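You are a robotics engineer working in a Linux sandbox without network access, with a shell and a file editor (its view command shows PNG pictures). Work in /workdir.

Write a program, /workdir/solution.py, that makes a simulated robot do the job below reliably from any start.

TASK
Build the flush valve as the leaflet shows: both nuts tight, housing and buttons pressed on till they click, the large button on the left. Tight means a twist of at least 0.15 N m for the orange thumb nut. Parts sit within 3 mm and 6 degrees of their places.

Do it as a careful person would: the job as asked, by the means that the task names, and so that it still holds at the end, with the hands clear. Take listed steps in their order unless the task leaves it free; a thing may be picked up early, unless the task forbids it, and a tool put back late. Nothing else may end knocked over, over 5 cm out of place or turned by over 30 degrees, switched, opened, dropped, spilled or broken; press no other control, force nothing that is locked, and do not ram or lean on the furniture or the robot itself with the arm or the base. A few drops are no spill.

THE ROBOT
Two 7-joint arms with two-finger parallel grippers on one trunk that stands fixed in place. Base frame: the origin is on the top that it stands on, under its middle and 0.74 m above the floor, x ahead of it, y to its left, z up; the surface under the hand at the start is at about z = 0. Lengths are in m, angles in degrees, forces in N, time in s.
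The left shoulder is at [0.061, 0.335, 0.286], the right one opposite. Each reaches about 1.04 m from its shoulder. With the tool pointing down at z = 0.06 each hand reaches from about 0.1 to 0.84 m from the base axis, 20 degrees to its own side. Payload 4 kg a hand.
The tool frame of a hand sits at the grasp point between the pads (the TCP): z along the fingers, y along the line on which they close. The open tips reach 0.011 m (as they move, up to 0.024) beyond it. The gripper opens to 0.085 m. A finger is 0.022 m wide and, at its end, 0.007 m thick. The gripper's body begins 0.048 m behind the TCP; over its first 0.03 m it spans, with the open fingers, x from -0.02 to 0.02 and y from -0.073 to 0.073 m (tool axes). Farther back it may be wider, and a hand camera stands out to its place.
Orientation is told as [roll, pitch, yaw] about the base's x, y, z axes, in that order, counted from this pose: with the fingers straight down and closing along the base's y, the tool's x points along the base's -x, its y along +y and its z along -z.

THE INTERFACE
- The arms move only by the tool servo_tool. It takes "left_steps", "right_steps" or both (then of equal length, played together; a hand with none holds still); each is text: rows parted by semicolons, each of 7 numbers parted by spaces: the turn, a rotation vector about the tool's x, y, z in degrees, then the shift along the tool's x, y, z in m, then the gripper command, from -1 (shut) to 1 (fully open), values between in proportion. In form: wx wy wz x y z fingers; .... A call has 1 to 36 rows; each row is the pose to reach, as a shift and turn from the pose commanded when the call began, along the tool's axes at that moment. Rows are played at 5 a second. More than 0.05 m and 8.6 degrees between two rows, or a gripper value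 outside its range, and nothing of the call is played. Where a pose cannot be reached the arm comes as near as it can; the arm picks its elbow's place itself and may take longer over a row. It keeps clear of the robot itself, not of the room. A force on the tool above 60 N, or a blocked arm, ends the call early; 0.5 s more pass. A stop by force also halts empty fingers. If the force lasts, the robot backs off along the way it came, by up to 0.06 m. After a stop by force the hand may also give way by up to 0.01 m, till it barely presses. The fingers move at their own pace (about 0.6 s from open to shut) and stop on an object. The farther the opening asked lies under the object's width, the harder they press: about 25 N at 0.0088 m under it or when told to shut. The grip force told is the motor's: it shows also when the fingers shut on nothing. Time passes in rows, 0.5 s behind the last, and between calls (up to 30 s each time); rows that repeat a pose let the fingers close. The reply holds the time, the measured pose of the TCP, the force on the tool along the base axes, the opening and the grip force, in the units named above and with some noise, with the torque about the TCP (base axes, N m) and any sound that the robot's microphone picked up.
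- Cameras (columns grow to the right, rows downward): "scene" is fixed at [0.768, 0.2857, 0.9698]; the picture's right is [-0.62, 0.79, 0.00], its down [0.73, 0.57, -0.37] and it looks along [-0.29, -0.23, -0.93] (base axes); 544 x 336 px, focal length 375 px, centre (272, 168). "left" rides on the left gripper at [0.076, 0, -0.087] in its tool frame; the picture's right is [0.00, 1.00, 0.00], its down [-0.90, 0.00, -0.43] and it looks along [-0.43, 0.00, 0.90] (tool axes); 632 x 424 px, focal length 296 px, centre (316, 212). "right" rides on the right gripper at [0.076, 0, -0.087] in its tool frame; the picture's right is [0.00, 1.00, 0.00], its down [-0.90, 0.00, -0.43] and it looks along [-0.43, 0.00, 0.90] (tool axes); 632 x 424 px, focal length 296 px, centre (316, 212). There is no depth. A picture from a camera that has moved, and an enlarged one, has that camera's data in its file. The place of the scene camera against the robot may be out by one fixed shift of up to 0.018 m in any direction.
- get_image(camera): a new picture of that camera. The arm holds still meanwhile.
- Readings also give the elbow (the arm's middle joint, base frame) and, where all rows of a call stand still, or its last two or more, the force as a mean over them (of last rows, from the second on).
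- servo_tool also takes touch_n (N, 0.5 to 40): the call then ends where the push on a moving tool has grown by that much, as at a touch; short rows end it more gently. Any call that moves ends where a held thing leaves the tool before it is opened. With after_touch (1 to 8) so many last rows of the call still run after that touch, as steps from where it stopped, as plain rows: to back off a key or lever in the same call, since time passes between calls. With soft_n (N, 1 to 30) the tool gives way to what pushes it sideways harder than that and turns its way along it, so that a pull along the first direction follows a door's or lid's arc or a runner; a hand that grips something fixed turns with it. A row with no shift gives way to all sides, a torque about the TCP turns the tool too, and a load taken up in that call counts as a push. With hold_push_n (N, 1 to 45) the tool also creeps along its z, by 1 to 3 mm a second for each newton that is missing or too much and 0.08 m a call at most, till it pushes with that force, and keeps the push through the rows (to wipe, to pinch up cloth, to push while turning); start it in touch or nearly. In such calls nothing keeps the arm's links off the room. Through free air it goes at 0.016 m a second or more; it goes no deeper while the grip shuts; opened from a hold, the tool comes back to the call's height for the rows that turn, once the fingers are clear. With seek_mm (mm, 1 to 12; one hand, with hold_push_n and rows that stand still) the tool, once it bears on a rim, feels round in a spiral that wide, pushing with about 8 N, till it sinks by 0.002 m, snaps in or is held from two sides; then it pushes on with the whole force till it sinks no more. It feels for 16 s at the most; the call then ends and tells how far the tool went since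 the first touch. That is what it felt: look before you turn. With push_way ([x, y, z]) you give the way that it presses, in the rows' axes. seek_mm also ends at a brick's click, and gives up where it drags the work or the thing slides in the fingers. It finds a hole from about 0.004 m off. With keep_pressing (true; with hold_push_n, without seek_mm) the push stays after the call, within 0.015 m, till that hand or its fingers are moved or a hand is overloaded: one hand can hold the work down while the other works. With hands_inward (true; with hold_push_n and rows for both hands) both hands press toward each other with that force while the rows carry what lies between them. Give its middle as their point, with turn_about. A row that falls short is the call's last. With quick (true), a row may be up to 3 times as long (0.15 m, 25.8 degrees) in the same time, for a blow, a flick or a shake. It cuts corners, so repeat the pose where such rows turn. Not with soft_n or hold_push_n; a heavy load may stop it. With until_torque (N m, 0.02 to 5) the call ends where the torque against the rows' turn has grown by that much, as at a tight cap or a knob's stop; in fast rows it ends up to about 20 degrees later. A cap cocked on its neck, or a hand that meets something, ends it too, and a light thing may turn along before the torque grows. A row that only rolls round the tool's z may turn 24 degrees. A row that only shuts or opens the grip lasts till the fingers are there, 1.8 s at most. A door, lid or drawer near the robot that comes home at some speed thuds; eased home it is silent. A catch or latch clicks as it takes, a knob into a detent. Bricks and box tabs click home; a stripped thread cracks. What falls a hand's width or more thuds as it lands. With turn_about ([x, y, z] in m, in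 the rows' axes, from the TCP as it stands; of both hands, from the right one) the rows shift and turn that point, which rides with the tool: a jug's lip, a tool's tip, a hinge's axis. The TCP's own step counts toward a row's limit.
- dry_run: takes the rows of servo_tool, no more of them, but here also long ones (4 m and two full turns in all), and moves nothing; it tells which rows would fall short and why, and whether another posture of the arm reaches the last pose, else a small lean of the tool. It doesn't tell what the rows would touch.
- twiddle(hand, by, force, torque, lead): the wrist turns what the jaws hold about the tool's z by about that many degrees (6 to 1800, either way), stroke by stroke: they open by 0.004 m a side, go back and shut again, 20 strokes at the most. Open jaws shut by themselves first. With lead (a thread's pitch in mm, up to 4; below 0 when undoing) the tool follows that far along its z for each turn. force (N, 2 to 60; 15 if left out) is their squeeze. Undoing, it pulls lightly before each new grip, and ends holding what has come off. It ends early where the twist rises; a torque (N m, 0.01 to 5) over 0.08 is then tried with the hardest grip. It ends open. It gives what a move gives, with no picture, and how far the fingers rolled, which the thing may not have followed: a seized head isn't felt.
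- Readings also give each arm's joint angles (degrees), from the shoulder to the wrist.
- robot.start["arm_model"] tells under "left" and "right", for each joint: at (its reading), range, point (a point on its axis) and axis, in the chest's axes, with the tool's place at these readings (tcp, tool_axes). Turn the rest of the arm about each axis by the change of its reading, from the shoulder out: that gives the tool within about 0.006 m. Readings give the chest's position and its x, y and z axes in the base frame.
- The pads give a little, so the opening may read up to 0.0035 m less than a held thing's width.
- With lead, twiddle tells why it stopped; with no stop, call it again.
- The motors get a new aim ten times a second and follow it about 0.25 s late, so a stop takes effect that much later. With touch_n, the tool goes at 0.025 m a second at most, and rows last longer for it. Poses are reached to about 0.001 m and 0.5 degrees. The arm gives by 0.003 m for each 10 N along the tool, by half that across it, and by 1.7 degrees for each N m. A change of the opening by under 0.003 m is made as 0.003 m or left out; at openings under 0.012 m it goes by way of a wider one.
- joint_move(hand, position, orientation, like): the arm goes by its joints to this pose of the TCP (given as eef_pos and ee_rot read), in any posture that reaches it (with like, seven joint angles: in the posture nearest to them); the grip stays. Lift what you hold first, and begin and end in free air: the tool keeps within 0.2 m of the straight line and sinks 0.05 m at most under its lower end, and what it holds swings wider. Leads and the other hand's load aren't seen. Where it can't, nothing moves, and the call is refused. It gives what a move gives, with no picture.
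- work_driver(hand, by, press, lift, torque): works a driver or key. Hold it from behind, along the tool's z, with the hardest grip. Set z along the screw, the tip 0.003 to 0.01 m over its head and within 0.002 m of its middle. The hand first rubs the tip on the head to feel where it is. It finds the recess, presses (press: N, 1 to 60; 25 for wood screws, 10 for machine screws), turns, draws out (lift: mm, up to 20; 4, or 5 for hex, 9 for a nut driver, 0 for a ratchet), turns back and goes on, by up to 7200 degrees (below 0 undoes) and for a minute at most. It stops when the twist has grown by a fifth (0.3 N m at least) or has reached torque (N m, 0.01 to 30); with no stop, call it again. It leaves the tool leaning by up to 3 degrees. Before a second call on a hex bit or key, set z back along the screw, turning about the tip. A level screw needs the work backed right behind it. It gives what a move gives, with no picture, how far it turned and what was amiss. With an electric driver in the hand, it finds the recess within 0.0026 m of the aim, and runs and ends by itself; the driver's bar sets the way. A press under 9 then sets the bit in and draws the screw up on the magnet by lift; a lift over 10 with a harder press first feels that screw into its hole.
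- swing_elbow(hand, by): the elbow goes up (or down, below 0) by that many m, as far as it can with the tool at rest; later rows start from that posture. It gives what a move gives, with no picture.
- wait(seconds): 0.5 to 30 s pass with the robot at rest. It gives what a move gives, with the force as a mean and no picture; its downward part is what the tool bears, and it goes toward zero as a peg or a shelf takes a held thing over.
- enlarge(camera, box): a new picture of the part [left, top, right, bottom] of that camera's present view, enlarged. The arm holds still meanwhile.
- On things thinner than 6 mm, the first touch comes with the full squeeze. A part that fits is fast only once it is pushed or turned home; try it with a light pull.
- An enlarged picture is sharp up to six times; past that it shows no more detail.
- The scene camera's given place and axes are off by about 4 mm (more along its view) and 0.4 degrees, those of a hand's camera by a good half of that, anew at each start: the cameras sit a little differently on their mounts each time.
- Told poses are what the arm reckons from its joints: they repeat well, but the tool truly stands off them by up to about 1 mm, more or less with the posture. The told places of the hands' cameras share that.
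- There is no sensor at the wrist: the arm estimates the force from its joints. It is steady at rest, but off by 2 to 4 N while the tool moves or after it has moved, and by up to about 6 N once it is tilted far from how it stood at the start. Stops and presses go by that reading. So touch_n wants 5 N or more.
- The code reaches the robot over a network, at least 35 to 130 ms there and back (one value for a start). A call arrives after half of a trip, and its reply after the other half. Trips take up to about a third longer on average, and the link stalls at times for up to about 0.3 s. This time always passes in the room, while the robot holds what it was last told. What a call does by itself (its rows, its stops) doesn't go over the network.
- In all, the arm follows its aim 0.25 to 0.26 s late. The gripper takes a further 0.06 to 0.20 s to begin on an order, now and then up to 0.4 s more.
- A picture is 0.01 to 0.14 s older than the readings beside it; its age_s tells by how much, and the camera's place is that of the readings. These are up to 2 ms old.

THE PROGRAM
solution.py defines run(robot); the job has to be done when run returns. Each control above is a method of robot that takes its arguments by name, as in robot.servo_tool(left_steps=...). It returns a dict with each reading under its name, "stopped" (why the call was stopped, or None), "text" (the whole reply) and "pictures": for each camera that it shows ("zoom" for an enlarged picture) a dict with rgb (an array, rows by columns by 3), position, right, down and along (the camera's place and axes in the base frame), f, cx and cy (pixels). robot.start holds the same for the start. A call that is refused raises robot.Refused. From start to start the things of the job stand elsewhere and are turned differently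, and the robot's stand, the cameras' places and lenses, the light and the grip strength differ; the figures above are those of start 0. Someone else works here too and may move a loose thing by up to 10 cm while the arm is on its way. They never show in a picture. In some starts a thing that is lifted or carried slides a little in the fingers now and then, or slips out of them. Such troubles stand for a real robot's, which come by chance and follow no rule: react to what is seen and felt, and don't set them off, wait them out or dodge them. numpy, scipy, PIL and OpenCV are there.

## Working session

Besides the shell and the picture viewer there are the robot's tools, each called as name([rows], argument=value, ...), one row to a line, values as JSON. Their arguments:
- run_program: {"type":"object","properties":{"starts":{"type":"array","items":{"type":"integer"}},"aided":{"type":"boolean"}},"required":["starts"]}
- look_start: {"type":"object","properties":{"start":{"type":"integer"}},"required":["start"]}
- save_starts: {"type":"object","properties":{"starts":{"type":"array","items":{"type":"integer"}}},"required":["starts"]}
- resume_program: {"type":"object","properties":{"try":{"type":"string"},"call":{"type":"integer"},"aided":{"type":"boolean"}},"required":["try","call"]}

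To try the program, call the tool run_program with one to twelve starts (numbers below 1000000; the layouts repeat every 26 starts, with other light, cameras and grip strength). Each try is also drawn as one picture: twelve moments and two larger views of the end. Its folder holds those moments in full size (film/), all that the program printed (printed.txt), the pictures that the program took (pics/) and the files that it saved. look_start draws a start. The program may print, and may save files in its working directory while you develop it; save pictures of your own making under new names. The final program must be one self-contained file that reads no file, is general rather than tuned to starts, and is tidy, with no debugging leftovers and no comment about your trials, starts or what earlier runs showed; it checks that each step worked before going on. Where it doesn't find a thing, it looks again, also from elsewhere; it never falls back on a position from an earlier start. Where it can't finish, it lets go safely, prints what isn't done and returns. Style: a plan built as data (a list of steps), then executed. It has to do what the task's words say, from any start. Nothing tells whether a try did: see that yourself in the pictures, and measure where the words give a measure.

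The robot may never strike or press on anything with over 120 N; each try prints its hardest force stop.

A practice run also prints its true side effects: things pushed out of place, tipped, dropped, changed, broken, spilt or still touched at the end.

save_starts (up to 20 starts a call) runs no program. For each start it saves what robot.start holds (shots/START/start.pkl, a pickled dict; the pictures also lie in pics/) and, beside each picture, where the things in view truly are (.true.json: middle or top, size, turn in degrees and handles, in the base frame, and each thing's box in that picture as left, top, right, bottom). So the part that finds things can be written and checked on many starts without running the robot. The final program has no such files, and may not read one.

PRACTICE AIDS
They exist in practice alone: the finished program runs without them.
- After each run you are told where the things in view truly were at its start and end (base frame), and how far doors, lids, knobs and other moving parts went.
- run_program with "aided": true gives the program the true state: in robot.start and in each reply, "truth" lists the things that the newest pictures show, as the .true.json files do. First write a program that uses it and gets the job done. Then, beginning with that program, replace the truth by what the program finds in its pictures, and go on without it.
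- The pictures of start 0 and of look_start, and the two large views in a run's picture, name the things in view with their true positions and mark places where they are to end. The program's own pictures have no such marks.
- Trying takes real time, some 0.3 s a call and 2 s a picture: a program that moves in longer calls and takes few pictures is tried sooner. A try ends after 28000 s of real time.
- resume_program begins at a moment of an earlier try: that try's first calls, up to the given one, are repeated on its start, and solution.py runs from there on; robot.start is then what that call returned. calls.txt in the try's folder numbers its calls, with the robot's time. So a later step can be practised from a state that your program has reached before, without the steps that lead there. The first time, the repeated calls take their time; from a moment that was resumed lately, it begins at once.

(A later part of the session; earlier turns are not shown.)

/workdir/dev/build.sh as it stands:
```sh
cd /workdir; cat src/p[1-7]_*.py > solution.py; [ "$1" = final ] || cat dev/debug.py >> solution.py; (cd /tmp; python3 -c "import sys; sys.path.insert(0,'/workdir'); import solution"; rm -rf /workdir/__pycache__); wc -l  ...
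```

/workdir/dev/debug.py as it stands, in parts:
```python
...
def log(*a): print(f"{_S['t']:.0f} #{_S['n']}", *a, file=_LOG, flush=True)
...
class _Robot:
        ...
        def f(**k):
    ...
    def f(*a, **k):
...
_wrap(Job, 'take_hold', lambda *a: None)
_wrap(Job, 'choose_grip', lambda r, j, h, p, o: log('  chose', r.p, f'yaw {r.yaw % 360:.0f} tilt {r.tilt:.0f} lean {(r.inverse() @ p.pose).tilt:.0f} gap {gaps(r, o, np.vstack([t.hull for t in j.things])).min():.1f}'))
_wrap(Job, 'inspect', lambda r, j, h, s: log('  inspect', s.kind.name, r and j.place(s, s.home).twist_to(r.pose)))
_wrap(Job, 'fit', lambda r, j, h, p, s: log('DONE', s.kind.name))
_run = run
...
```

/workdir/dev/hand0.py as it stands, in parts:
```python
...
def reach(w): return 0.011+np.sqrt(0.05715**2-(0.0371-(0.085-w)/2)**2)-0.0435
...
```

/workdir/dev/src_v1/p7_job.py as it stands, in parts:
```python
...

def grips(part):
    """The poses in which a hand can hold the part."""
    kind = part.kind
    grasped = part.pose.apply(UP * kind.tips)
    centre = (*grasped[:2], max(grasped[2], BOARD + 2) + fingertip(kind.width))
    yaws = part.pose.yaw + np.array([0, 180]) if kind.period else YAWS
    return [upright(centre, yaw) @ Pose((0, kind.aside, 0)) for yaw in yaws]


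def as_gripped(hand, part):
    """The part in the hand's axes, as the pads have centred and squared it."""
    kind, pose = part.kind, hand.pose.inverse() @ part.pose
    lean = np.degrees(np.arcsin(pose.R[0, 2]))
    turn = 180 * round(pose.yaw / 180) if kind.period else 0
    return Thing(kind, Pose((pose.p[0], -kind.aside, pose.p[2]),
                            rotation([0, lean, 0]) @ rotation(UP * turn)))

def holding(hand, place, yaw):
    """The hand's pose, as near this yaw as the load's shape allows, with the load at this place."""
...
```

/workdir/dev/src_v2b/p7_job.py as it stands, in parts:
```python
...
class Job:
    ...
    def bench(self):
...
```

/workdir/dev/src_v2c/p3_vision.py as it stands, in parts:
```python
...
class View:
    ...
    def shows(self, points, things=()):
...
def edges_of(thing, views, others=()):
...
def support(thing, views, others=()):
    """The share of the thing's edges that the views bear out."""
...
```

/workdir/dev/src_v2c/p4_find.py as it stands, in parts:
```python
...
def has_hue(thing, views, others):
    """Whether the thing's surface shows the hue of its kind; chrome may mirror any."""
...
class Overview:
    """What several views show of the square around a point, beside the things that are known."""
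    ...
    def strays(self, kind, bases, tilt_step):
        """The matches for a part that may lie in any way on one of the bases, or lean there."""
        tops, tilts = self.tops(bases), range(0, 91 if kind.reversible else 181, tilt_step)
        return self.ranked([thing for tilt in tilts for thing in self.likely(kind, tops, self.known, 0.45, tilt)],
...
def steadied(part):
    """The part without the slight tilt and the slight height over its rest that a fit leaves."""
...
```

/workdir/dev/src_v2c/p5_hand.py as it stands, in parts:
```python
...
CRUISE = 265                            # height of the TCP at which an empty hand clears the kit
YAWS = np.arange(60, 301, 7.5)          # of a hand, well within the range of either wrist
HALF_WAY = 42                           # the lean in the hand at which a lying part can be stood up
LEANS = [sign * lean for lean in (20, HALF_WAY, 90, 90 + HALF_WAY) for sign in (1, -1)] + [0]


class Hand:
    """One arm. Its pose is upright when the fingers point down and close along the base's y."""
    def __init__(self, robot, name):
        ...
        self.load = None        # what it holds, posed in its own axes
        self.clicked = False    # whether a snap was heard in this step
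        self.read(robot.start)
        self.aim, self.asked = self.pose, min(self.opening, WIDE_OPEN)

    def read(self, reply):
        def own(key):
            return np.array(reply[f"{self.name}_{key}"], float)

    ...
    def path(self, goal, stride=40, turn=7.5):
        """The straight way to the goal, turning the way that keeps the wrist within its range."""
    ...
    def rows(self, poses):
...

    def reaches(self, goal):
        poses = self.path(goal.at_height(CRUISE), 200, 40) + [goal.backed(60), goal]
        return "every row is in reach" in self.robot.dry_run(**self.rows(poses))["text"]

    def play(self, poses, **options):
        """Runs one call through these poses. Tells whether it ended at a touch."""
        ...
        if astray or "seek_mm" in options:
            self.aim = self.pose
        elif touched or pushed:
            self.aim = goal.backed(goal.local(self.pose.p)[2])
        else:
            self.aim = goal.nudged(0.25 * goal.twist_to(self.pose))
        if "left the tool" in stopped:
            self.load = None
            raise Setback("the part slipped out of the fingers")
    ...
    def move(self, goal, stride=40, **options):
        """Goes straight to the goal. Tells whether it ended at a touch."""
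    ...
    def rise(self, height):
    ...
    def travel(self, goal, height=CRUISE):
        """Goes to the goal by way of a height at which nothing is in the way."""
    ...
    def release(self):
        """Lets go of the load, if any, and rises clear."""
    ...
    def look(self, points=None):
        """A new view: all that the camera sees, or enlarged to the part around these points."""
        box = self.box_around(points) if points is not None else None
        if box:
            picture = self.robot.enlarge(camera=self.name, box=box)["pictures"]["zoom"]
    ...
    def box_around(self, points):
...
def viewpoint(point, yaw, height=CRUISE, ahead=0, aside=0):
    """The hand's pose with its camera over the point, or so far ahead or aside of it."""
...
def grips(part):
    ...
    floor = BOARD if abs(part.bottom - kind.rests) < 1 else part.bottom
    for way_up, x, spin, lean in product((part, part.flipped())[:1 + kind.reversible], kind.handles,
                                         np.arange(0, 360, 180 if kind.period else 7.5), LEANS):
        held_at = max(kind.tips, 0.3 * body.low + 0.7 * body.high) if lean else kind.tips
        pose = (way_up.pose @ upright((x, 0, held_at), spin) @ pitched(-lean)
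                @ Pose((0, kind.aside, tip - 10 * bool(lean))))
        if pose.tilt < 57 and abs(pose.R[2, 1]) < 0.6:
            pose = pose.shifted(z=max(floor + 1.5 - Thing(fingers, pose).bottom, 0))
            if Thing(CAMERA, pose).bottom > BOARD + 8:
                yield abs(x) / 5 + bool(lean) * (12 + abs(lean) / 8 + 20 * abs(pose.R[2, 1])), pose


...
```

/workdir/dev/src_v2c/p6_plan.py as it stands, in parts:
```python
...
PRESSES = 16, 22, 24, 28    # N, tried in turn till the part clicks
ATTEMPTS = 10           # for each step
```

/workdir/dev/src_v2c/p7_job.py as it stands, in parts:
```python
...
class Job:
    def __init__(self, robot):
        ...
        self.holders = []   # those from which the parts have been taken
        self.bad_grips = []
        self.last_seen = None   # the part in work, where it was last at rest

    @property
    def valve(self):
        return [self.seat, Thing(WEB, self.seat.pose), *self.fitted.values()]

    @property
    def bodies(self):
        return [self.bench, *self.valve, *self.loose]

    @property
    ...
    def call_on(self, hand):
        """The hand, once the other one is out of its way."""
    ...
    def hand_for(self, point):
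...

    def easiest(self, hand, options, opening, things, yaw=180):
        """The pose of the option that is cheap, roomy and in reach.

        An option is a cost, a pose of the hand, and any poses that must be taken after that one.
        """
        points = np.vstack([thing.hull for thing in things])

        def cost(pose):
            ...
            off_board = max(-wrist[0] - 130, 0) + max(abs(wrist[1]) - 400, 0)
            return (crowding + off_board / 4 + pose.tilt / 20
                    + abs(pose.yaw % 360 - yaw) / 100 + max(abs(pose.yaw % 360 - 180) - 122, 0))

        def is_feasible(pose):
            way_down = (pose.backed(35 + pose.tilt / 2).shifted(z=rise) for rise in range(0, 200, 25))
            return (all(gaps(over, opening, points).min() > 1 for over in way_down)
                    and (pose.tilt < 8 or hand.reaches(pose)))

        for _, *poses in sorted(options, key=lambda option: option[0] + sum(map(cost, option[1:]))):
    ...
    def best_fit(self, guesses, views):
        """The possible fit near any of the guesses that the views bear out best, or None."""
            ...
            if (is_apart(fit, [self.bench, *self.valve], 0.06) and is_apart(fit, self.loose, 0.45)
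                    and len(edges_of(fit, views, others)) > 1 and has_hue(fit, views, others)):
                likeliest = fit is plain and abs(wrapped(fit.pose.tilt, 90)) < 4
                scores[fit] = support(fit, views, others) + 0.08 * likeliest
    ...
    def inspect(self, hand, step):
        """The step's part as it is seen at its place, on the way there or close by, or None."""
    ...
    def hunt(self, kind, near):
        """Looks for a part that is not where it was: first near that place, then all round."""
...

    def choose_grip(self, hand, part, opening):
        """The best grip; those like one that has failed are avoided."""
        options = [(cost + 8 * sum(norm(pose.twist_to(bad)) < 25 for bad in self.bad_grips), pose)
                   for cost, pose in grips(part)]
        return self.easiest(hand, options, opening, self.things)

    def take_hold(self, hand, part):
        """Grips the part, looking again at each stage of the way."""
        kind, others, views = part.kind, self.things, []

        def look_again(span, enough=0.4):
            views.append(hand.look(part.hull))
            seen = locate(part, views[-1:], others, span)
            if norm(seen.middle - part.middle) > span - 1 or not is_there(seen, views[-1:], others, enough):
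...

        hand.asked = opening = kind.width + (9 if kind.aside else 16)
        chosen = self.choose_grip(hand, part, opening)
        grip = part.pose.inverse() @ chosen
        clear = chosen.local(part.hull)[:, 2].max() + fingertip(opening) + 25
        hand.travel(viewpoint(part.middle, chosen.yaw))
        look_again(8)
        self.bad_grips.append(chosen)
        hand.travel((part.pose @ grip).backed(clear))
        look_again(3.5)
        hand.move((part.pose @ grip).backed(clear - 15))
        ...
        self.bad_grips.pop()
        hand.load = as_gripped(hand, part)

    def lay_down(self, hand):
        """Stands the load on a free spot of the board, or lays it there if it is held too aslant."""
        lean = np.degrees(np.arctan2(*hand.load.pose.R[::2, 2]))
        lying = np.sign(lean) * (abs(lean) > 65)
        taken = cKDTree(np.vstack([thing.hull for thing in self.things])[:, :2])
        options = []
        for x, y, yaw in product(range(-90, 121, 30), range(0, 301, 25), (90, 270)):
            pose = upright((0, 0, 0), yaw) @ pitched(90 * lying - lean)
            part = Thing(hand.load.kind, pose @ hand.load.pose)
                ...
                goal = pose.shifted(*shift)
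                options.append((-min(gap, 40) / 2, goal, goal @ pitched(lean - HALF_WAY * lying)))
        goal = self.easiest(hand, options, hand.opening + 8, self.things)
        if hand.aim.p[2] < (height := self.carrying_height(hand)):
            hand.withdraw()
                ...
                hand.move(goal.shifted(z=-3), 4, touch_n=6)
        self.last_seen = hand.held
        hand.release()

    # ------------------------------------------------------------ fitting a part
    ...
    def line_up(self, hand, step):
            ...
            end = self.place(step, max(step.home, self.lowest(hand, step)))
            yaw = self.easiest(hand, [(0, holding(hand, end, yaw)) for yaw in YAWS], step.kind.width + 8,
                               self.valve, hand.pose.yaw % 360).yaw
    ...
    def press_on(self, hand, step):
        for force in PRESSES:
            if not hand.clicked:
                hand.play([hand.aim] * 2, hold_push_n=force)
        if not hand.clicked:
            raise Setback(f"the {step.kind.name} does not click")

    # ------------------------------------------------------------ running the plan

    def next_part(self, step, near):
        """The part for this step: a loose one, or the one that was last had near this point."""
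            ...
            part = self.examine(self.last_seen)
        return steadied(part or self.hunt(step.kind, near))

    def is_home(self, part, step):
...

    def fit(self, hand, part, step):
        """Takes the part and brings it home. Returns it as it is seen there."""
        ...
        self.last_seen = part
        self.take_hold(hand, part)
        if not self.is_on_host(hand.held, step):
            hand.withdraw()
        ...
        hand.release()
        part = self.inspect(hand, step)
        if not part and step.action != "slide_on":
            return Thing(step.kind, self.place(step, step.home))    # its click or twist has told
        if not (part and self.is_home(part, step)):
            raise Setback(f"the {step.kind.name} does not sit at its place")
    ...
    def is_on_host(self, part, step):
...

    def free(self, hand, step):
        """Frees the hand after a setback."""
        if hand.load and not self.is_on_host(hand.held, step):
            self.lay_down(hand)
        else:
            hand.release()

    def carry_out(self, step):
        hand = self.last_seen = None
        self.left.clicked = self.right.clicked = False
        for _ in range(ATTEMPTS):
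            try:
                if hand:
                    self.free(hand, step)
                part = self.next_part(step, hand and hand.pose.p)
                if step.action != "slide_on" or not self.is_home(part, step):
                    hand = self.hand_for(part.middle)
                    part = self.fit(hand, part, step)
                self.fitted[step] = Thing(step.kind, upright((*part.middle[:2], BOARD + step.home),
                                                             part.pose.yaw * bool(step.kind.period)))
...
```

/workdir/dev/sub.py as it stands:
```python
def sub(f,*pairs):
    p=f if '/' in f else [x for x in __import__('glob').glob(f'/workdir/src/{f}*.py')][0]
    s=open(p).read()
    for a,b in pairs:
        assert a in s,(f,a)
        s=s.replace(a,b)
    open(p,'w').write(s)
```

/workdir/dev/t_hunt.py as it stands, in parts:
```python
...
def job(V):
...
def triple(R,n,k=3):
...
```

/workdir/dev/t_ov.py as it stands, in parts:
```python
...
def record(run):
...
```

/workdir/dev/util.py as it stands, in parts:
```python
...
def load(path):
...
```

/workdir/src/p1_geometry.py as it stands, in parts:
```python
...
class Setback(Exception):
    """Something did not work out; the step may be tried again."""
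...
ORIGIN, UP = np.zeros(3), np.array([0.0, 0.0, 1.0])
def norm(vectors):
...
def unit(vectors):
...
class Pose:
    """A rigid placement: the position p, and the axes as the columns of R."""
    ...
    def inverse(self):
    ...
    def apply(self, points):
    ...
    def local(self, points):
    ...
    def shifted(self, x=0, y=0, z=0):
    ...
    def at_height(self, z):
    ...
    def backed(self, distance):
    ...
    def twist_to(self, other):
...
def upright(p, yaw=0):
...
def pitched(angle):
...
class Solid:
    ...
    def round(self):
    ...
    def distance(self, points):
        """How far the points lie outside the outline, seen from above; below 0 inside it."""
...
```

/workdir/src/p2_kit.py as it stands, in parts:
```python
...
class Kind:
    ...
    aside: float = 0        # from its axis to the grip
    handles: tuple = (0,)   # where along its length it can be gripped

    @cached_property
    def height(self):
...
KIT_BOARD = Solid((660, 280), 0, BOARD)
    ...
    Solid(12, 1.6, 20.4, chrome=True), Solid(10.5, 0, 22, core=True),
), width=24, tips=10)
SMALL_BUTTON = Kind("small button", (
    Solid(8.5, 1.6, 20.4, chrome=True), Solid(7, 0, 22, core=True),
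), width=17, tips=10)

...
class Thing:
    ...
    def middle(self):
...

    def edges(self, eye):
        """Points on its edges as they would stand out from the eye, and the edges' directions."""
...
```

```bash
cd /workdir && python3 - <<'E'
import sys; sys.path.insert(0,'dev')
from sub import sub
sub('p2',
("""    handles: tuple = (0,)   # where along its length it can be gripped
""","""    handles: tuple = (0,)   # where along its length it can be gripped
    one_way: bool = False   # it looks the same upside down, but does not click home that way
"""),
("""    @property
    def reversible(self):
        return np.allclose([solid.low + solid.high for solid in self.solids], self.height)
""","""    @property
    def symmetric(self):
        return np.allclose([solid.low + solid.high for solid in self.solids], self.height)

    @property
    def reversible(self):
        return self.symmetric and not self.one_way
"""),
("), width=24, tips=10)","), width=24, tips=10, one_way=True)"),
("), width=17, tips=10)","), width=17, tips=10, one_way=True)"),
("""    def edges(self, eye):""","""    def facing(self, way):
        \"\"\"The thing with its top toward this way, if its ends look alike.\"\"\"
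        return self.flipped() if self.kind.symmetric and self.pose.R[:, 2] @ way < 0 else self

    def edges(self, eye):"""))
sub('p4',("91 if kind.reversible else 181","91 if kind.symmetric else 181"))
sub('p5',
("LEANS = [sign * lean for lean in (20, HALF_WAY, 90, 90 + HALF_WAY) for sign in (1, -1)] + [0]",
 "LEANS = [sign * lean for lean in (20, HALF_WAY, 90, 90 + HALF_WAY) for sign in (1, -1)] + [0, 180]"),
("""        self.clicked = False    # whether a snap was heard in this step
        self.read(robot.start)
""","""        self.clicked = False    # whether a snap was heard in this step
        model = robot.start["arm_model"][name]
        joints = 1000 * np.array([*model["point"][1::2], model["tcp"]])     # shoulder, elbow, wrist, TCP
        self.shoulder = joints[0] + 1000 * np.array(robot.start["chest position"])
        self.limbs, self.wrist_range = norm(np.diff(joints, axis=0)), model["range"][5][1]
        self.read(robot.start)
"""),
("""    def reaches(self, goal):
        poses = self.path(goal.at_height(CRUISE), 200, 40) + [goal.backed(60), goal]
        return "every row is in reach" in self.robot.dry_run(**self.rows(poses))["text"]

""","""    def leeway(self, goal):
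        \"\"\"By about how many millimetres the goal, and the way down to it, lie within the arm's reach.\"\"\"
        upper, fore, palm = self.limbs
        over = goal.backed(30 + goal.tilt).at_height(CRUISE)
        arm = np.array([goal.backed(palm).p, over.backed(palm).p]) - self.shoulder
        span = np.minimum(norm(arm), upper + fore - 1)
        cosines = [-unit(arm) @ goal.R[:, 2], (span ** 2 + fore ** 2 - upper ** 2) / (2 * span * fore)]
        bend = np.subtract(*np.degrees(np.arccos(np.clip(cosines, -1, 1))))
        return min(upper + fore - norm(arm).max(), 3 * (self.wrist_range - bend.max())) - 20

"""),
("""            self.aim = self.pose
            self.rise(CRUISE)
""","""            self.aim = self.pose
            try:
                self.rise(CRUISE)
            except ShortFall:
                self.move(upright(self.pose.p, self.pose.yaw).at_height(CRUISE))
"""),
("""        box = self.box_around(points) if points is not None else None
""","""        self.read(self.robot.wait(seconds=0.5))     # for the arm to come to rest
        box = self.box_around(points) if points is not None else None
"""),
('''def grips(part):
    """The poses in which a hand can hold the part, each with its cost: least if it can be fitted so."""
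    kind, tip = part.kind, fingertip(part.kind.width)
    body, fingers = kind.solids[0], gripper(kind.width)
    floor = BOARD if abs(part.bottom - kind.rests) < 1 else part.bottom
''','''def grips(part, bench):
    """The poses in which a hand can hold the part, each with its cost: least if it can be fitted so."""
    kind, tip = part.kind, fingertip(part.kind.width)
    body, fingers = kind.solids[0], gripper(kind.width + 8)
    floor = BOARD if abs(part.bottom - kind.rests) < 1 else part.bottom
'''),
("""            pose = pose.shifted(z=max(floor + 1.5 - Thing(fingers, pose).bottom, 0))
            if Thing(CAMERA, pose).bottom > BOARD + 8:
                yield abs(x) / 5 + bool(lean) * (12 + abs(lean) / 8 + 20 * abs(pose.R[2, 1])), pose
""","""            hull = Thing(fingers, pose).hull
            ground = np.maximum(floor, BOARD * (KIT_BOARD.distance(bench.pose.local(hull)) < 2))
            lift = max((ground + 1.5 - hull[:, 2]).max(), 0)
            if Thing(CAMERA, pose).bottom + lift > BOARD + 8:
                cost = abs(x) / 5 + lift + bool(lean) * (12 + abs(lean) / 8 + 20 * abs(pose.R[2, 1]))
                yield cost, pose.shifted(z=lift)
"""),
("""    kind, pose = part.kind, hand.pose.inverse() @ part.pose
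    if kind.reversible and pose.tilt > 90:
        pose = Thing(kind, pose).flipped().pose
""","""    kind = part.kind
    pose = hand.pose.inverse() @ (part.facing(hand.pose.R[:, 2]) if kind.reversible else part).pose
"""))
sub('p6',("ATTEMPTS = 10 ","ATTEMPTS = 14 "))
sub('p7',
('''    def easiest(self, hand, options, opening, things, yaw=180):
        """The pose of the option that is cheap, roomy and in reach.

        An option is a cost, a pose of the hand, and any poses that must be taken after that one.
        """
        points = np.vstack([thing.hull for thing in things])
''','''    def easiest(self, hands, options, opening, things, yaw=180):
        """The pose of the option that is cheap, roomy and in reach of one of these hands.

        An option is a cost, a pose of the hand, and any poses that must be taken after that one.
        """
        points = np.vstack([thing.hull for thing in things])

        def leeway(pose):
            return max(hand.leeway(pose) for hand in hands)
'''),
("""            return (crowding + off_board / 4 + pose.tilt / 20
""","""            return (crowding + off_board / 4 + pose.tilt / 20 + max(30 - leeway(pose), 0) / 3
"""),
("""            return (all(gaps(over, opening, points).min() > 1 for over in way_down)
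                    and (pose.tilt < 8 or hand.reaches(pose)))
""","""            return leeway(pose) > 0 and all(gaps(over, opening, points).min() > 1 for over in way_down)
"""),
("""                    and len(edges_of(fit, views, others)) > 1 and has_hue(fit, views, others)):
""","""                    and np.mean([view.shows(fit.hull) for view in views]) > 0.6
                    and len(edges_of(fit, views, others)) > 1 and has_hue(fit, views, others)):
"""),
('''    def choose_grip(self, hand, part, opening):
        """The best grip; those like one that has failed are avoided."""
        options = [(cost + 8 * sum(norm(pose.twist_to(bad)) < 25 for bad in self.bad_grips), pose)
                   for cost, pose in grips(part)]
        return self.easiest(hand, options, opening, self.things)

    def take_hold(self, hand, part):
        """Grips the part, looking again at each stage of the way."""
        kind, others, views = part.kind, self.things, []

        def look_again(span, enough=0.4):
            views.append(hand.look(part.hull))
            seen''','''    def choose_grip(self, part, opening):
        """The best grip; those like one that has failed are avoided."""
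        options = [(cost + 8 * sum(norm(pose.twist_to(bad)) < 25 for bad in self.bad_grips), pose)
                   for cost, pose in grips(part, self.bench)]
        return self.easiest(self.hands, options, opening, self.things)

    def take_hold(self, part):
        """Grips the part with the hand that reaches it best, looking again at each stage of the way."""
        kind, others, views = part.kind, self.things, []

        def look_again(span, enough=0.4):
            views.append(hand.look(part.hull))
            seen'''),
("""        hand.asked = opening = kind.width + (9 if kind.aside else 16)
        chosen = self.choose_grip(hand, part, opening)
        grip = part.pose.inverse() @ chosen
        clear = chosen.local(part.hull)[:, 2].max() + fingertip(opening) + 25
        hand.travel(viewpoint(part.middle, chosen.yaw))
""","""        opening = kind.width + (9 if kind.aside else 16)
        chosen = self.choose_grip(part, opening)
        grip = part.pose.inverse() @ chosen
        clear = chosen.local(part.hull)[:, 2].max() + fingertip(opening) + 25
        self.hand = hand = self.call_on(max(self.hands, key=lambda hand: hand.leeway(chosen)))
        hand.asked = opening
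        with suppress(ShortFall):
            hand.travel(viewpoint(part.middle, chosen.yaw))
"""),
("""        hand.load = as_gripped(hand, part)
""","""        hand.load = as_gripped(hand, part)
        return hand
"""),
('''        """Stands the load on a free spot of the board, or lays it there if it is held too aslant."""
        lean = np.degrees(np.arctan2(*hand.load.pose.R[::2, 2]))
        lying = np.sign(lean) * (abs(lean) > 65)
''','''        """Puts the load on a free spot of the board, as near to upright as the hand can turn it."""
        lean = np.degrees(np.arctan2(*hand.load.pose.R[::2, 2]))
        quarters = np.sign(lean) * round((abs(lean) - 20) / 90)
'''),
("pitched(90 * lying - lean)","pitched(90 * quarters - lean)"),
("""                options.append((-min(gap, 40) / 2, goal, goal @ pitched(lean - HALF_WAY * lying)))
        goal = self.easiest(hand, options, hand.opening + 8, self.things)
""","""                next_lean = 90 * quarters - (90 - HALF_WAY) * np.sign(quarters)
                options.append((-min(gap, 40) / 2, goal, goal @ pitched(lean - next_lean)))
        goal = self.easiest([hand], options, hand.opening + 8, self.things)
"""),
("self.easiest(hand, [(0, holding(hand, end, yaw))","self.easiest([hand], [(0, holding(hand, end, yaw))"),
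("""        for force in PRESSES:
            if not hand.clicked:
                hand.play([hand.aim] * 2, hold_push_n=force)
        if not hand.clicked:
            raise Setback(f"the {step.kind.name} does not click")
""","""        for force in PRESSES:
            hand.play([hand.aim] * 2, hold_push_n=force)
            if self.left.clicked or self.right.clicked:
                return
        if step.kind.one_way:
            hand.load = hand.load.flipped()
        raise Setback(f"the {step.kind.name} does not click")
"""),
("""        return steadied(part or self.hunt(step.kind, near))
""","""        part = part or self.hunt(step.kind, near)
        return steadied(part.facing(self.last_seen.pose.R[:, 2] if self.last_seen else UP))
"""),
("    def fit(self, hand, part, step):","    def fit(self, part, step):"),
("        self.take_hold(hand, part)\n","        hand = self.take_hold(part)\n"),
("""        part = self.inspect(hand, step)
        if not part and""","""        part = self.inspect(hand, step)
        if not part and"""),
("""        if not (part and self.is_home(part, step)):""","""        if not (part and self.is_home(part.facing(UP), step)):"""),
("""    def free(self, hand, step):
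        \"\"\"Frees the hand after a setback.\"\"\"
        if hand.load and not self.is_on_host(hand.held, step):
            self.lay_down(hand)
        else:
            hand.release()

    def carry_out(self, step):
        hand = self.last_seen = None
        self.left.clicked = self.right.clicked = False
        for _ in range(ATTEMPTS):
            try:
                if hand:
                    self.free(hand, step)
                part = self.next_part(step, hand and hand.pose.p)
                if step.action != "slide_on" or not self.is_home(part, step):
                    hand = self.hand_for(part.middle)
                    part = self.fit(hand, part, step)
""","""    def free_hands(self, step):
        for hand in self.hands:
            if hand.load and not self.is_on_host(hand.held, step):
                self.lay_down(hand)
            hand.release()

    def carry_out(self, step):
        self.hand = self.last_seen = None
        self.left.clicked = self.right.clicked = False
        for _ in range(ATTEMPTS):
            try:
                self.free_hands(step)
                part = self.next_part(step, self.hand and self.hand.pose.p)
                if step.action != "slide_on" or not self.is_home(part, step):
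                    part = self.fit(part, step)
"""),
("""        if hand:
            self.free(hand, step)
        raise Defeat""","""        self.free_hands(step)
        raise Defeat"""),
("""        self.bad_grips = []
""","""        self.bad_grips = []
        self.hand = None        # the one that last went for the part in work
"""))
E
grep -n "def next_part" -A70 src/p7_job.py
```

```text
365:    def next_part(self, step, near):
366-        """The part for this step: a loose one, or the one that was last had near this point."""
367-        if near is None:
368-            parts = [thing for thing in self.loose if thing.kind is step.kind]
369-            if parts:
370-                return min(parts, key=lambda thing: norm(thing.pose.p - self.seat.pose.p))
371-            near = self.seat.pose.p
372-        part = norm((near - self.place(step, 0).p)[:2]) < 90 and self.inspect(self.hand_for(near), step)
373-        if not part and self.last_seen and norm((near - self.last_seen.middle)[:2]) < 70:
374-            part = self.examine(self.last_seen)
375-        part = part or self.hunt(step.kind, near)
376-        return steadied(part.facing(self.last_seen.pose.R[:, 2] if self.last_seen else UP))
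377-
378-    def is_home(self, part, step):
379-        miss = self.place(step, step.home).twist_to(part.pose)
380-        turned = wrapped(miss[5], step.kind.period) if step.kind.period else 0
381-        return norm(miss[:2]) < 2.8 and -4 < miss[2] < 2 and part.pose.tilt < 5 and abs(turned) < 5
382-
383-    def fit(self, part, step):
384-        """Takes the part and brings it home. Returns it as it is seen there."""
385-        if part in self.loose:
386-            self.loose.remove(part)
387-            if part.kind.holder:
388-                self.holders.append(Thing(Kind("holder", (part.kind.holder,)), part.pose.at_height(BOARD)))
389-        self.last_seen = part
390-        hand = self.take_hold(part)
391-        if not self.is_on_host(hand.held, step):
392-            hand.withdraw()
393-            self.regard_load(hand, hand.look(hand.held.hull))
394-        if hand.load.pose.tilt > 8:
395-            raise Setback(f"the {step.kind.name} has to be stood up first")
396-        self.enter(hand, step)
397-        getattr(self, step.action)(hand, step)
398-        hand.release()
399-        part = self.inspect(hand, step)
400-        if not part and step.action != "slide_on":
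401-            return Thing(step.kind, self.place(step, step.home))    # its click or twist has told
402-        if not (part and self.is_home(part.facing(UP), step)):
403-            raise Setback(f"the {step.kind.name} does not sit at its place")
404-        return part
405-
406-    def is_on_host(self, part, step):
407-        return self.off_axis(part, step) < 4 and part.pose.tilt < 6 and part.bottom < BOARD + step.entry - 2
408-
409-    def free_hands(self, step):
410-        for hand in self.hands:
411-            if hand.load and not self.is_on_host(hand.held, step):
412-                self.lay_down(hand)
413-            hand.release()
414-
415-    def carry_out(self, step):
416-        self.hand = self.last_seen = None
417-        self.left.clicked = self.right.clicked = False
418-        for _ in range(ATTEMPTS):
419-            try:
420-                self.free_hands(step)
421-                part = self.next_part(step, self.hand and self.hand.pose.p)
422-                if step.action != "slide_on" or not self.is_home(part, step):
423-                    part = self.fit(part, step)
424-                self.fitted[step] = Thing(step.kind, upright((*part.middle[:2], BOARD + step.home),
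425-                                                             part.pose.yaw * bool(step.kind.period)))
426-                return
427-            except self.setbacks as setback:
428-                print(f"Trying again: {setback}.")
429-        self.free_hands(step)
430-        raise Defeat(f"the {step.kind.name} could not be fitted")
431-
432-
433-def run(robot):
434-    job = Job(robot)
435-    try:
```

```bash
cd /workdir && python3 - <<'E'
import sys; sys.path.insert(0,'dev')
from sub import sub
sub('p2',('''        """The thing with its top toward this way, if its ends look alike."""
        return self.flipped() if self.kind.symmetric and self.pose.R[:, 2] @ way < 0 else self
''','''        """The thing, or its flipped twin, with its top toward this way."""
        return self.flipped() if self.pose.R[:, 2] @ way < 0 else self
'''))
sub('p5',
("        self.read(self.robot.wait(seconds=0.5))     # for the arm to come to rest\n","        self.play([self.aim])       # for the arm to come to rest\n"),
("""        if "left the tool" in stopped:
""","""        if "left the tool" in stopped or (self.load and self.opening < self.load.kind.width - 6):
"""),
("gripper(kind.width + 8)","gripper(kind.width)"),
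("bench.pose.local(hull)) < 2))","bench.pose.local(hull)) < 5))"))
sub('p7',
("""        return steadied(part.facing(self.last_seen.pose.R[:, 2] if self.last_seen else UP))
""","""        if step.kind.one_way and self.last_seen:
            part = part.facing(self.last_seen.pose.R[:, 2])
        return steadied(part)
"""),
("self.is_home(part.facing(UP), step)","self.is_home(part, step)"),
("""        self.last_seen = hand.held
        hand.release()
""","""        self.last_seen = hand.held
"""),
("""    def free_hands(self, step):
        for hand in self.hands:
            if hand.load and not self.is_on_host(hand.held, step):
                self.lay_down(hand)
            hand.release()
""","""    def free(self, hand, step):
        \"\"\"Frees the hand after a setback. Tells where it last had the part.\"\"\"
        if hand.load and not self.is_on_host(hand.held, step):
            self.lay_down(hand)
        near = hand.pose.p
        hand.release()
        return near
"""),
("""                self.free_hands(step)
                part = self.next_part(step, self.hand and self.hand.pose.p)
""","""                near = self.free(self.hand, step) if self.hand else None
                part = self.next_part(step, near)
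"""),
("""        self.free_hands(step)
        raise Defeat""","""        if self.hand:
            self.free(self.hand, step)
        raise Defeat"""))
import re
s=open('dev/debug.py').read()
s=s.replace("lambda r, j, h, p, o: log('  chose'","lambda r, j, p, o: log('  chose'").replace("""f'yaw {r.yaw % 360:.0f} tilt {r.tilt:.0f} lean""","""f'room {j.left.leeway(r):.0f}/{j.right.leeway(r):.0f} yaw {r.yaw % 360:.0f} tilt {r.tilt:.0f} lean""").replace("lambda r, j, h, p, s: log('DONE'","lambda r, j, p, s: log('DONE'")
open('dev/debug.py','w').write(s)
E
sh dev/build.sh; cat > dev/t_lee.py <<'E'
exec(open('dev/t_hunt.py').read().rsplit("if __name__",1)[0])
import pickle
class Rb: start=pickle.load(open('shots/0/start.pkl','rb')); Refused=KeyError
L,Rr=Hand(Rb,'left'),Hand(Rb,'right'); print(L.shoulder,L.limbs,L.wrist_range)
for h,p,e in ((L,(579,96,35),(0,-42,90)),(Rr,(390,31,37),(0,42,90)),(L,(610,-23,34),(20,20,98)),(L,(560,300,40),(0,0,180)),(Rr,(375,-325,70),(0,0,180)),(L,(460,-91,200),(0,0,180)),(Rr,(460,121,200),(0,0,180)),(Rr,(550,-80,40),(0,0,180)),(L,(550,105,40),(0,0,180))):
    P=Pose(p,Rotation.from_euler('xyz',e,degrees=True).as_matrix()); print(h.name,p,e,round(L.leeway(P)),round(Rr.leeway(P)))
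for r,n,k in (('030_start86',285,TOP_BRIDGE),('030_start90',689,LARGE_BUTTON),('030_start91',542,NUT),('030_start88',286,NUT),('030_start88',327,NUT),('030_start89',431,HOUSING),('030_start89',459,HOUSING),('030_start89',485,HOUSING)):
    R=record(r); V,U=triple(R,n); j=job(V); j.hands=j.left,j.right=L,Rr; j.bad_grips=[]
    aim=V[1].hand.pose.apply(LENS+(20,0,0))
    S=Overview(V,aim,j.things,120).strays(k,j.things,30); f=j.best_fit(S[:4],V); sc=support(f,V,j.bodies); f=steadied(f)
    t0=time.time(); g=j.choose_grip(f,k.width+16)
    print(r,n,k.name,f'{sc:.2f}',f.middle.round(),round(f.pose.tilt),'grip',g.p.round(),f'yaw {g.yaw%360:.0f} tilt {g.tilt:.0f} lean {(g.inverse()@f.pose).tilt:.0f} lee {L.leeway(g):.0f}/{Rr.leeway(g):.0f} {time.time()-t0:.1f}s',flush=True)
E
OMP_NUM_THREADS=1 python3 dev/t_lee.py
```

```text
1515 solution.py
[ 61.4 335.1 285.8] [420.85 314.44 309.5 ] 117.0
left (579, 96, 35) (0, -42, 90) -51 131
right (390, 31, 37) (0, 42, 90) 223 -76
left (610, -23, 34) (20, 20, 98) -23 -117
left (560, 300, 40) (0, 0, 180) 107 -142
right (375, -325, 70) (0, 0, 180) -70 135
left (460, -91, 200) (0, 0, 180) 64 115
right (460, 121, 200) (0, 0, 180) 118 45
right (550, -80, 40) (0, 0, 180) 12 92
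left (550, 105, 40) (0, 0, 180) 95 -2
030_start86 285 top bridge 0.70 [608. -28.  19.] 22 grip [609. -36.  34.] yaw 270 tilt 47 lean 42 lee -213/34 0.1s
030_start90 689 large button 0.69 [390.  21.  21.] 0 grip [390.  31.  37.] yaw 90 tilt 42 lean 42 lee 223/-76 0.9s
030_start91 542 thumb nut 0.78 [ 304. -240.    7.] 180 grip [ 309. -249.   36.] yaw 301 tilt 48 lean 132 lee -224/82 0.4s
030_start88 286 thumb nut 0.81 [437. 159.  17.] 180 grip [437. 159.  36.] yaw 160 tilt 0 lean 180 lee 124/32 0.4s
030_start88 327 thumb nut 0.84 [580. 113.  23.] 90 grip [580. 128.  36.] yaw 90 tilt 48 lean 42 lee 147/-218 0.2s
030_start89 431 button housing 0.74 [344.  65.  23.] 179 grip [347.  73.  35.] yaw 70 tilt 48 lean 132 lee 167/-109 0.0s
030_start89 459 button housing 0.81 [549. 193.  42.] 90 grip [549. 205.  54.] yaw 270 tilt 0 lean 90 lee 107/-67 0.0s
030_start89 485 button housing 0.81 [430. 117.  39.] 90 grip [430. 138.  47.] yaw 90 tilt 48 lean 42 lee 184/-148 0.0s
```

```bash
cd /workdir && python3 - <<'E'
import sys; sys.path.insert(0,'dev')
from sub import sub
sub('p5',
("""HALF_WAY = 42                           # the lean in the hand at which a lying part can be stood up
LEANS = [sign * lean for lean in (20, HALF_WAY, 90, 90 + HALF_WAY) for sign in (1, -1)] + [0, 180]
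""","""HALF_WAY = 42                           # the lean in the hand at which a lying part can be stood up
LEANS = {0: 0, 20: 14, HALF_WAY: 17, 90: 35, 90 + HALF_WAY: 29, 180: 47}    # the cost of each
"""),
("""    for way_up, x, spin, lean in product((part, part.flipped())[:1 + kind.reversible], kind.handles,
                                         np.arange(0, 360, 180 if kind.period else 7.5), LEANS):
""","""    for way_up, x, spin, lean in product((part, part.flipped())[:1 + kind.reversible], kind.handles,
                                         np.arange(0, 360, 180 if kind.period else 7.5),
                                         {sign * lean for lean in LEANS for sign in (1, -1)}):
"""),
("""            hull = Thing(fingers, pose).hull
            ground = np.maximum(floor, BOARD * (KIT_BOARD.distance(bench.pose.local(hull)) < 5))
            lift = max((ground + 1.5 - hull[:, 2]).max(), 0)
            if Thing(CAMERA, pose).bottom + lift > BOARD + 8:
                cost = abs(x) / 5 + lift + bool(lean) * (12 + abs(lean) / 8 + 20 * abs(pose.R[2, 1]))
                yield cost, pose.shifted(z=lift)
""","""            pose = pose.shifted(z=max(floor + 1.5 - Thing(fingers, pose).bottom, 0))
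            hull = Thing(fingers, pose).hull
            over_board = KIT_BOARD.distance(bench.pose.local(hull)) < 4
            lift = np.max(BOARD + 1.5 - hull[over_board, 2], initial=0)
            if Thing(CAMERA, pose).bottom + lift > BOARD + 8:
                cost = LEANS[abs(lean)] + abs(x) / 5 + 4 * lift + 20 * bool(lean) * abs(pose.R[2, 1])
                yield cost, pose.shifted(z=lift)
"""))
E
OMP_NUM_THREADS=1 python3 dev/t_lee.py | tail -8
```

```text
030_start86 285 top bridge 0.70 [608. -28.  19.] 22 grip [609. -36.  34.] yaw 270 tilt 47 lean 42 lee -213/34 0.1s
030_start90 689 large button 0.69 [390.  21.  21.] 0 grip [390.  31.  37.] yaw 90 tilt 42 lean 42 lee 223/-76 0.8s
030_start91 542 thumb nut 0.78 [ 304. -240.    7.] 180 grip [ 304. -240.   25.] yaw 181 tilt 0 lean 180 lee 27/135 0.5s
030_start88 286 thumb nut 0.81 [437. 159.  17.] 180 grip [443. 168.  36.] yaw 55 tilt 48 lean 132 lee 66/-221 0.5s
030_start88 327 thumb nut 0.84 [580. 113.  23.] 90 grip [578. 128.  40.] yaw 90 tilt 50 lean 42 lee 199/-181 0.2s
030_start89 431 button housing 0.74 [344.  65.  23.] 179 grip [347.  73.  35.] yaw 70 tilt 48 lean 132 lee 167/-109 0.0s
030_start89 459 button housing 0.81 [549. 193.  42.] 90 grip [550. 213.  50.] yaw 270 tilt 48 lean 42 lee 129/-272 0.0s
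030_start89 485 button housing 0.81 [430. 117.  39.] 90 grip [430. 138.  47.] yaw 90 tilt 48 lean 42 lee 184/-148 0.0s
```

```bash
cd /workdir && cat dev/t_surv.py | head -30; (OMP_NUM_THREADS=1 timeout 550 python3 dev/t_ins.py 030_start89 030_start93 030_start90 029_start82 > /tmp/a.txt 2>&1 &  OMP_NUM_THREADS=1 timeout 550 python3 dev/t_surv.py 030_start86 030_start87 030_start88 030_start89 030_start91 030_start93 > /tmp/b.txt 2>&1; wait); cat /tmp/a.txt /tmp/b.txt
```

```text
exec(open('dev/t_hunt.py').read().rsplit("if __name__",1)[0])
for f in ('p5_hand','p6_plan'): exec(open(f'src/{f}.py').read())
for run in sys.argv[1:]:
    R=record(run); ns=sorted(R); loose=[]; out=[]; t0=time.time()
    for h,side in ((0,1),(1,-1)):
        V,U=triple(R,ns[7*h+6]); seat=V[0].things[0]; B=Thing(BENCH,seat.pose.at_height(0))
        O=Overview(V,seat.pose.p+(0,190*side,0)); board=O.tops([B])[BOARD]
        parts,known=[],[t.kind for t in loose]
        for kind in sorted((s.kind for s in PLAN),key=lambda k:-k.radius):
            if kind in known: known.remove(kind); continue
            others=[B,seat,Thing(WEB,seat.pose)]+loose+parts
            S=[p for p in O.standing(kind,board,others) if (p.middle-seat.middle)[1]*side>0]
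            parts+=S[:1]
            if S:
                d=min([norm(S[0].middle-1e3*np.array(u['centre'])) for u in true_of(U,kind,[])],default=999)
                sc=support(S[0],V,others); far=[support(s,V,others) for s in S if norm(s.middle-S[0].middle)>10]
                if d>4 or 'button' in kind.name[-6:]: out.append(f'{kind.name} {sc:.2f}/{max(far,default=0):.2f}'+(f' ERR {d:.0f} {S[0].middle.round()}' if d>4 else ''))
        loose+=parts
    print(run,len(loose),f'{time.time()-t0:.0f}s',out,flush=True)
89 seaeal 0.88 | oveube 0.82 | laroat 0.85 | guidge 0.83 | spaeve 0.84 | spaeve 0.83 | smaoat 0.87 | topdge 0.72 | thunut(x) NONE | thunut 0.72 | thunut 0.81 | buting(x) NONE | buting 0.79 | larton 0.72 | smaton 0.78
93 seaeal 0.92 | oveube 0.84 | laroat 0.90 | guidge 0.88 | spaeve 0.85 | spaeve 0.88 | smaoat 0.89 | topdge 0.86 | thunut 0.81 | thunut 0.83 | buting 0.87 | larton 0.88 | smaton(x) 0.75 | smaton(x) 0.76 | smaton(x) 0.77 | smaton(x) 0.79
90 seaeal 0.93 | oveube 0.81 | laroat 0.86 | guidge 0.85 | spaeve 0.86 | spaeve(x) NONE | spaeve 0.84 | smaoat 0.88 | topdge 0.78 | thunut(x) NONE | thunut NONE | thunut 0.78 | buting(x) NONE | buting 0.83 | larton(x) NONE
82 seaeal 0.87 | oveube 0.81 | laroat 0.88 | guidge 0.90 | spaeve 0.87 | spaeve 0.86 | smaoat 0.88 | topdge 0.80 | thunut 0.83 | thunut 0.80 | buting 0.84 | larton 0.90 | smaton 0.80
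030_start86 13 14s ['large button 0.44/0.00', 'small button 0.45/0.00']
030_start87 13 13s ['large button 0.54/0.00', 'small button 0.50/0.00']
030_start88 13 12s ['large button 0.56/0.00', 'small button 0.49/0.00']
030_start89 13 11s ['large button 0.54/0.27', 'small button 0.54/0.00']
030_start91 13 11s ['large button 0.50/0.00', 'small button 0.42/0.00']
030_start93 13 13s ['large button 0.53/0.00', 'small button 0.56/0.00']
```

```bash
cd /workdir && grep -n "inspect thumb nut" -B6 -A1 runs/030_start90/log.txt | cut -c1-170 | head -50; sh dev/build.sh; cat dev/inject.py >> solution.py
```

```text
221-560 #350   ! line_up Setback('dropped for practice')
222-560 #350   ! fit Setback('dropped for practice')
223-567 #358     best thumb nut None
224-567 #358     see thumb nut True 0.70 at [414.5  60.1  12.9] tilt 90.0 err [ -2.3   2.1 -11.1] truetilt 90
225-567 #358     best thumb nut None
226-567 #358   examine thumb nut NONE for [460.   21.1 182. ]
227:567 #358   inspect thumb nut None
228-587 #364     see thumb nut True 0.53 at [416.1  58.5  22.9] tilt 90.0 err [-0.9  0.5 -1.2] truetilt 90
--
284-938 #474      twiddle left 1800 15 0.28 1.25 [461.   25.7 198.7] F [-0.3  0.8  1.1] the twist at the wrist rose to {'fingers rolled': 450.0, 'strokes': 5} 
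285-946 #482     best thumb nut None
286-946 #482     see thumb nut True 0.74 at [461.5  26.2 174. ] tilt 0.0 err [ 0.5  0.2 -0. ] truetilt 0
287-946 #482     see thumb nut True 0.44 at [460.8  26.5 189.9] tilt 180.0 err [-0.2  0.5 -0.1] truetilt 0
288-946 #482     best thumb nut None
289-946 #482   examine thumb nut NONE for [460.3  20.8 182. ]
290:946 #482   inspect thumb nut None
291-946 #482 DONE thumb nut
--
323-1030 #530      servo_tool 6 [470.8 -85.5 209.2] F [0.3 0.3 1.1] the force on the tool changed   
324-1030 #530   lower thumb nut to 164.0 got 171.2
325-1093 #531      twiddle left 1800 15 0.28 1.25 [470.8 -85.7 206.1] F [-0.4  1.1  0.6]  {'fingers rolled': 950.0, 'strokes': 6} 
326-1165 #533      twiddle left 1800 15 0.28 1.25 [470.5 -85.4 203.4] F [-0.1  0.3  0.3]  {'fingers rolled': 900.0, 'strokes': 6} 
327-1217 #535      twiddle left 1800 15 0.28 1.25 [470.5 -87.1 200.9] F [-0.4 -0.5  0.9] the twist at the wrist rose to {'fingers rolled': 476.0, 'strokes': 5} 
328-1225 #543     best thumb nut 0.78
329:1225 #543   inspect thumb nut [-0.4 -0.7 -0.4  0.7  0.4 -0. ]
330-1225 #543 DONE thumb nut
1517 solution.py
```

```bash
cd /workdir && sed -n 228,323p runs/030_start90/log.txt | grep -v "see .*0\.[345]. at" | sed 's/the force on the tool changed/touch/; s/truetilt/tt/; s/  */ /g' | cut -c1-150
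```

```text
602 #370 see thumb nut True 0.78 at [416.4 58.6 22.9] tilt 90.0 err [-0.5 0.6 -1.1] tt 90
602 #370 best thumb nut 0.80
602 #370 examine thumb nut at [416.5 58.5 23.3] tilt 90.8 err [-0.5 0.5 -0.8] tt 90 for [416.1 66.5 22.8]
602 #370 HUNTED thumb nut at [416.5 58.5 23.3] tilt 90.8 err [-0.5 0.5 -0.8] tt 90
602 #370 chose [416.6 71.1 37.2] yaw 270 tilt 1 lean 90 gap 2.6
620 #372 see thumb nut True 0.93 at [416.6 58.2 23.3] tilt 90.8 err [-0.4 0.2 -0.8] tt 90
623 #375 see thumb nut True 0.79 at [416.7 58. 23.3] tilt 90.8 err [-0.3 0. -0.8] tt 90
626 #377 servo_tool 10 [416.8 71. 37. ] F [ 0.2 1.7 -0.4] 
626 #378 see thumb nut True 0.74 at [417.2 57.7 23.3] tilt 90.8 err [-0.2 -0.3 -0.8] tt 90
628 #379 grip thumb nut yaw -90 [ 12.7 -0.2 -14.3]
629 #381 load thumb nut moved [ 0.3 -0. -0. ] 90.0 true [0.2 0.6 1. ] 90 w 26.9
629 #381 ! fit Setback('the thumb nut has to be stood up first')
638 #387 servo_tool 6 [549.8 169.7 37.1] F [0.1 1.9 1.5] touch 
642 #390 LAID at [549.8 170.3 264.8]
648 #396 see thumb nut True 0.66 at [553.4 177.4 22.8] tilt 90.0 err [ 0.4 3.4 -0.2] tt 90
648 #396 best thumb nut 0.79
648 #396 examine thumb nut at [553.1 157.4 21.7] tilt 90.7 err [ 0.1 -0.6 -1.4] tt 90 for [549.8 164.7 22.8]
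648 #397 chose [553.1 180.4 34.3] yaw 90 tilt 49 lean 42 gap 14.4
663 #399 see thumb nut True 0.91 at [553.4 157.4 21.7] tilt 90.7 err [ 0.3 -0.6 -1.4] tt 90
668 #402 see thumb nut True 0.77 at [553. 156.9 21.7] tilt 90.7 err [ 0. -1.1 -1.4] tt 90
670 #404 servo_tool 10 [552.9 180. 34. ] F [-1.3 3.1 -0.3] 
670 #405 see thumb nut True 0.85 at [552.8 157.3 21.7] tilt 90.7 err [-0.2 -0.7 -1.4] tt 90
672 #406 grip thumb nut yaw 90 [ -5.2 0.7 -25. ]
674 #408 load thumb nut moved [ 0. 0.2 -1.6] 41.9 true [-1.3 -0.3 0.9] 90 w 25.9
674 #408 ! fit Setback('the thumb nut has to be stood up first')
688 #436 servo_tool 6 [580.6 200.8 35.2] F [ 0.5 -0.8 1. ] touch 
689 #437 servo_tool 6 [580.5 201. 35.2] F [ 1.1 -0.4 0.6] touch 
690 #438 servo_tool 6 [580.4 201. 35.2] F [ 1.2 -0.2 0.4] touch 
695 #441 LAID at [579.8 156.5 265.3]
702 #447 see thumb nut True 0.71 at [580.8 210. 10. ] tilt 0.0 err [ 0.8 -0. -0. ] tt 0
702 #447 best thumb nut 0.73
702 #447 examine thumb nut at [580.5 209.8 8.8] tilt 0.9 err [ 0.5 -0.1 -1.2] tt 0 for [580.1 215. 19.9]
702 #447 chose [580.5 209.9 37.1] yaw 180 tilt 0 lean 0 gap 10.2
714 #449 see thumb nut True 0.89 at [580.5 209.9 10. ] tilt 0.0 err [ 0.5 -0.1 -0. ] tt 0
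716 #452 see thumb nut True 0.82 at [580.7 209.5 10. ] tilt 0.0 err [ 0.7 -0.5 -0. ] tt 0
719 #454 servo_tool 10 [580.6 210.1 36.6] F [0.1 0. 1.2] 
719 #455 see thumb nut True 0.84 at [581.3 209.6 10. ] tilt 0.0 err [ 1.3 -0.4 -0. ] tt 0
721 #456 grip thumb nut yaw 180 [ -0.3 0.2 -26.7]
722 #458 load thumb nut moved [0.8 0.2 0.5] 0.0 true [ 0.5 -0.6 1.8] 2 w 26.4
726 #461 seat True 0.89 [460.2 -35.3 10. ] 89.93
728 #464 load thumb nut moved [ 0.8 -0. 0.3] 0.0 true [ 0.4 -0.6 1.6] 2 w 26.4
728 #464 seat True 0.85 [460.2 -35.2 10. ] 89.92
729 #465 lined yaw -180 [460.3 20.8] off [ 0.2 -0.2]
731 #466 servo_tool 7 [461.7 19.7 214.8] F [-0.1 0.7 1.4] touch 
731 #466 lower thumb nut to 170.0 got 178.4
732 #467 servo_tool 8 [461.7 20.1 213.9] F [ 1.6 -0.2 1.3] touch 
732 #467 lower thumb nut to 170.0 got 177.5
750 #468 servo_tool 9 3 [461.3 25.4 205.9] F [0.7 2.6 8.1] {'the left tool went since the first touch': [0.0012, 0.0045, -0.0005]} ince the first touc
751 #469 servo_tool 6 [461.3 25.4 205.9] F [1.8 1.2 0.2] touch 
751 #469 lower thumb nut to 164.0 got 169.5
814 #470 twiddle left 1800 15 0.28 1.25 [461.3 25.8 202.3] F [-0.2 0.9 1. ] {'fingers rolled': 960.0, 'strokes': 6} 
886 #472 twiddle left 1800 15 0.28 1.25 [461.2 25.9 200.8] F [-0.7 -0.7 1.4] {'fingers rolled': 900.0, 'strokes': 6} 
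938 #474 twiddle left 1800 15 0.28 1.25 [461. 25.7 198.7] F [-0.3 0.8 1.1] the twist at the wrist rose to {'fingers rolled': 450.0, 'strokes': 5} 
946 #482 best thumb nut None
946 #482 see thumb nut True 0.74 at [461.5 26.2 174. ] tilt 0.0 err [ 0.5 0.2 -0. ] tt 0
946 #482 best thumb nut None
946 #482 examine thumb nut NONE for [460.3 20.8 182. ]
946 #482 inspect thumb nut None
946 #482 DONE thumb nut
946 #482 chose [475.1 162.1 37.1] yaw 180 tilt 0 lean 0 gap 28.3
960 #484 see thumb nut True 0.91 at [475.2 161.7 10. ] tilt 0.0 err [ 0.2 -0.3 0. ] tt 0
963 #487 see thumb nut True 0.81 at [475.3 161.6 10. ] tilt 0.0 err [ 0.3 -0.4 0. ] tt 0
965 #489 servo_tool 10 [475.5 161.7 37. ] F [0.3 1. 0.4] 
965 #490 see thumb nut True 0.81 at [475.8 161.3 10. ] tilt 0.0 err [ 0.8 -0.7 -0. ] tt 0
967 #491 grip thumb nut yaw -180 [ 0.1 0.1 -26.9]
968 #493 load thumb nut moved [-0. 0.2 -0.2] 0.2 true [-0.1 -0.5 0.5] 0 w 26.9
971 #495 servo_tool [436.1 53. 236.5] F [0.1 1. 0.4] {'heard': 'thud'} 
971 #495 DROP thumb nut [436.1 53. 236.5]
971 #495 ! line_up Setback('dropped for practice')
971 #495 ! fit Setback('dropped for practice')
980 #503 see thumb nut True 0.60 at [461.1 119. 10. ] tilt 0.0 err [ 0.1 -0. -0. ] tt 0
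992 #509 see thumb nut True 0.74 at [461.1 118.8 10. ] tilt 0.0 err [ 0.1 -0.2 0. ] tt 0
992 #509 best thumb nut 0.75
992 #509 examine thumb nut at [461.1 118.3 10. ] tilt 1.9 err [ 0.1 -0.4 -0. ] tt 0 for [461.1 119. 18. ]
992 #509 HUNTED thumb nut at [461.1 118.3 10. ] tilt 1.9 err [ 0.1 -0.4 -0. ] tt 0
992 #509 chose [461.1 118.6 37.1] yaw 217 tilt 0 lean 0 gap 13.7
1011 #511 see thumb nut True 0.90 at [461. 118.7 10. ] tilt 0.0 err [-0. -0.3 -0. ] tt 0
1014 #514 see thumb nut True 0.81 at [460.7 119.2 10. ] tilt 0.0 err [-0.3 0.2 -0. ] tt 0
1016 #516 servo_tool 10 [460.8 118.9 37.2] F [-0.1 0.7 1.2] 
1016 #517 see thumb nut True 0.79 at [461.3 119. 10. ] tilt 0.0 err [ 0.3 -0. -0. ] tt 0
1018 #518 grip thumb nut yaw -143 [ 0.1 0.2 -27.5]
1019 #520 load thumb nut moved [ 0.1 0.2 -0.4] 0.3 true [0. 0.5 0.5] 2 w 26.9
1023 #523 seat True 0.93 [465.8 -30.4 10. ] 94.83
1025 #526 load thumb nut moved [ 0.1 0.4 -0.5] 0.3 true [0.1 0. 0.7] 2 w 26.9
1025 #526 seat True 0.84 [465.7 -29.9 10. ] 94.82
1027 #528 lined yaw -180 [470.4 -85.8] off [0.3 0.2]
1028 #529 servo_tool 7 [470.8 -85.5 209.2] F [0. 1. 2.2] 
1028 #529 lower thumb nut to 170.0 got 171.2
1030 #530 servo_tool 6 [470.8 -85.5 209.2] F [0.3 0.3 1.1] touch 
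```

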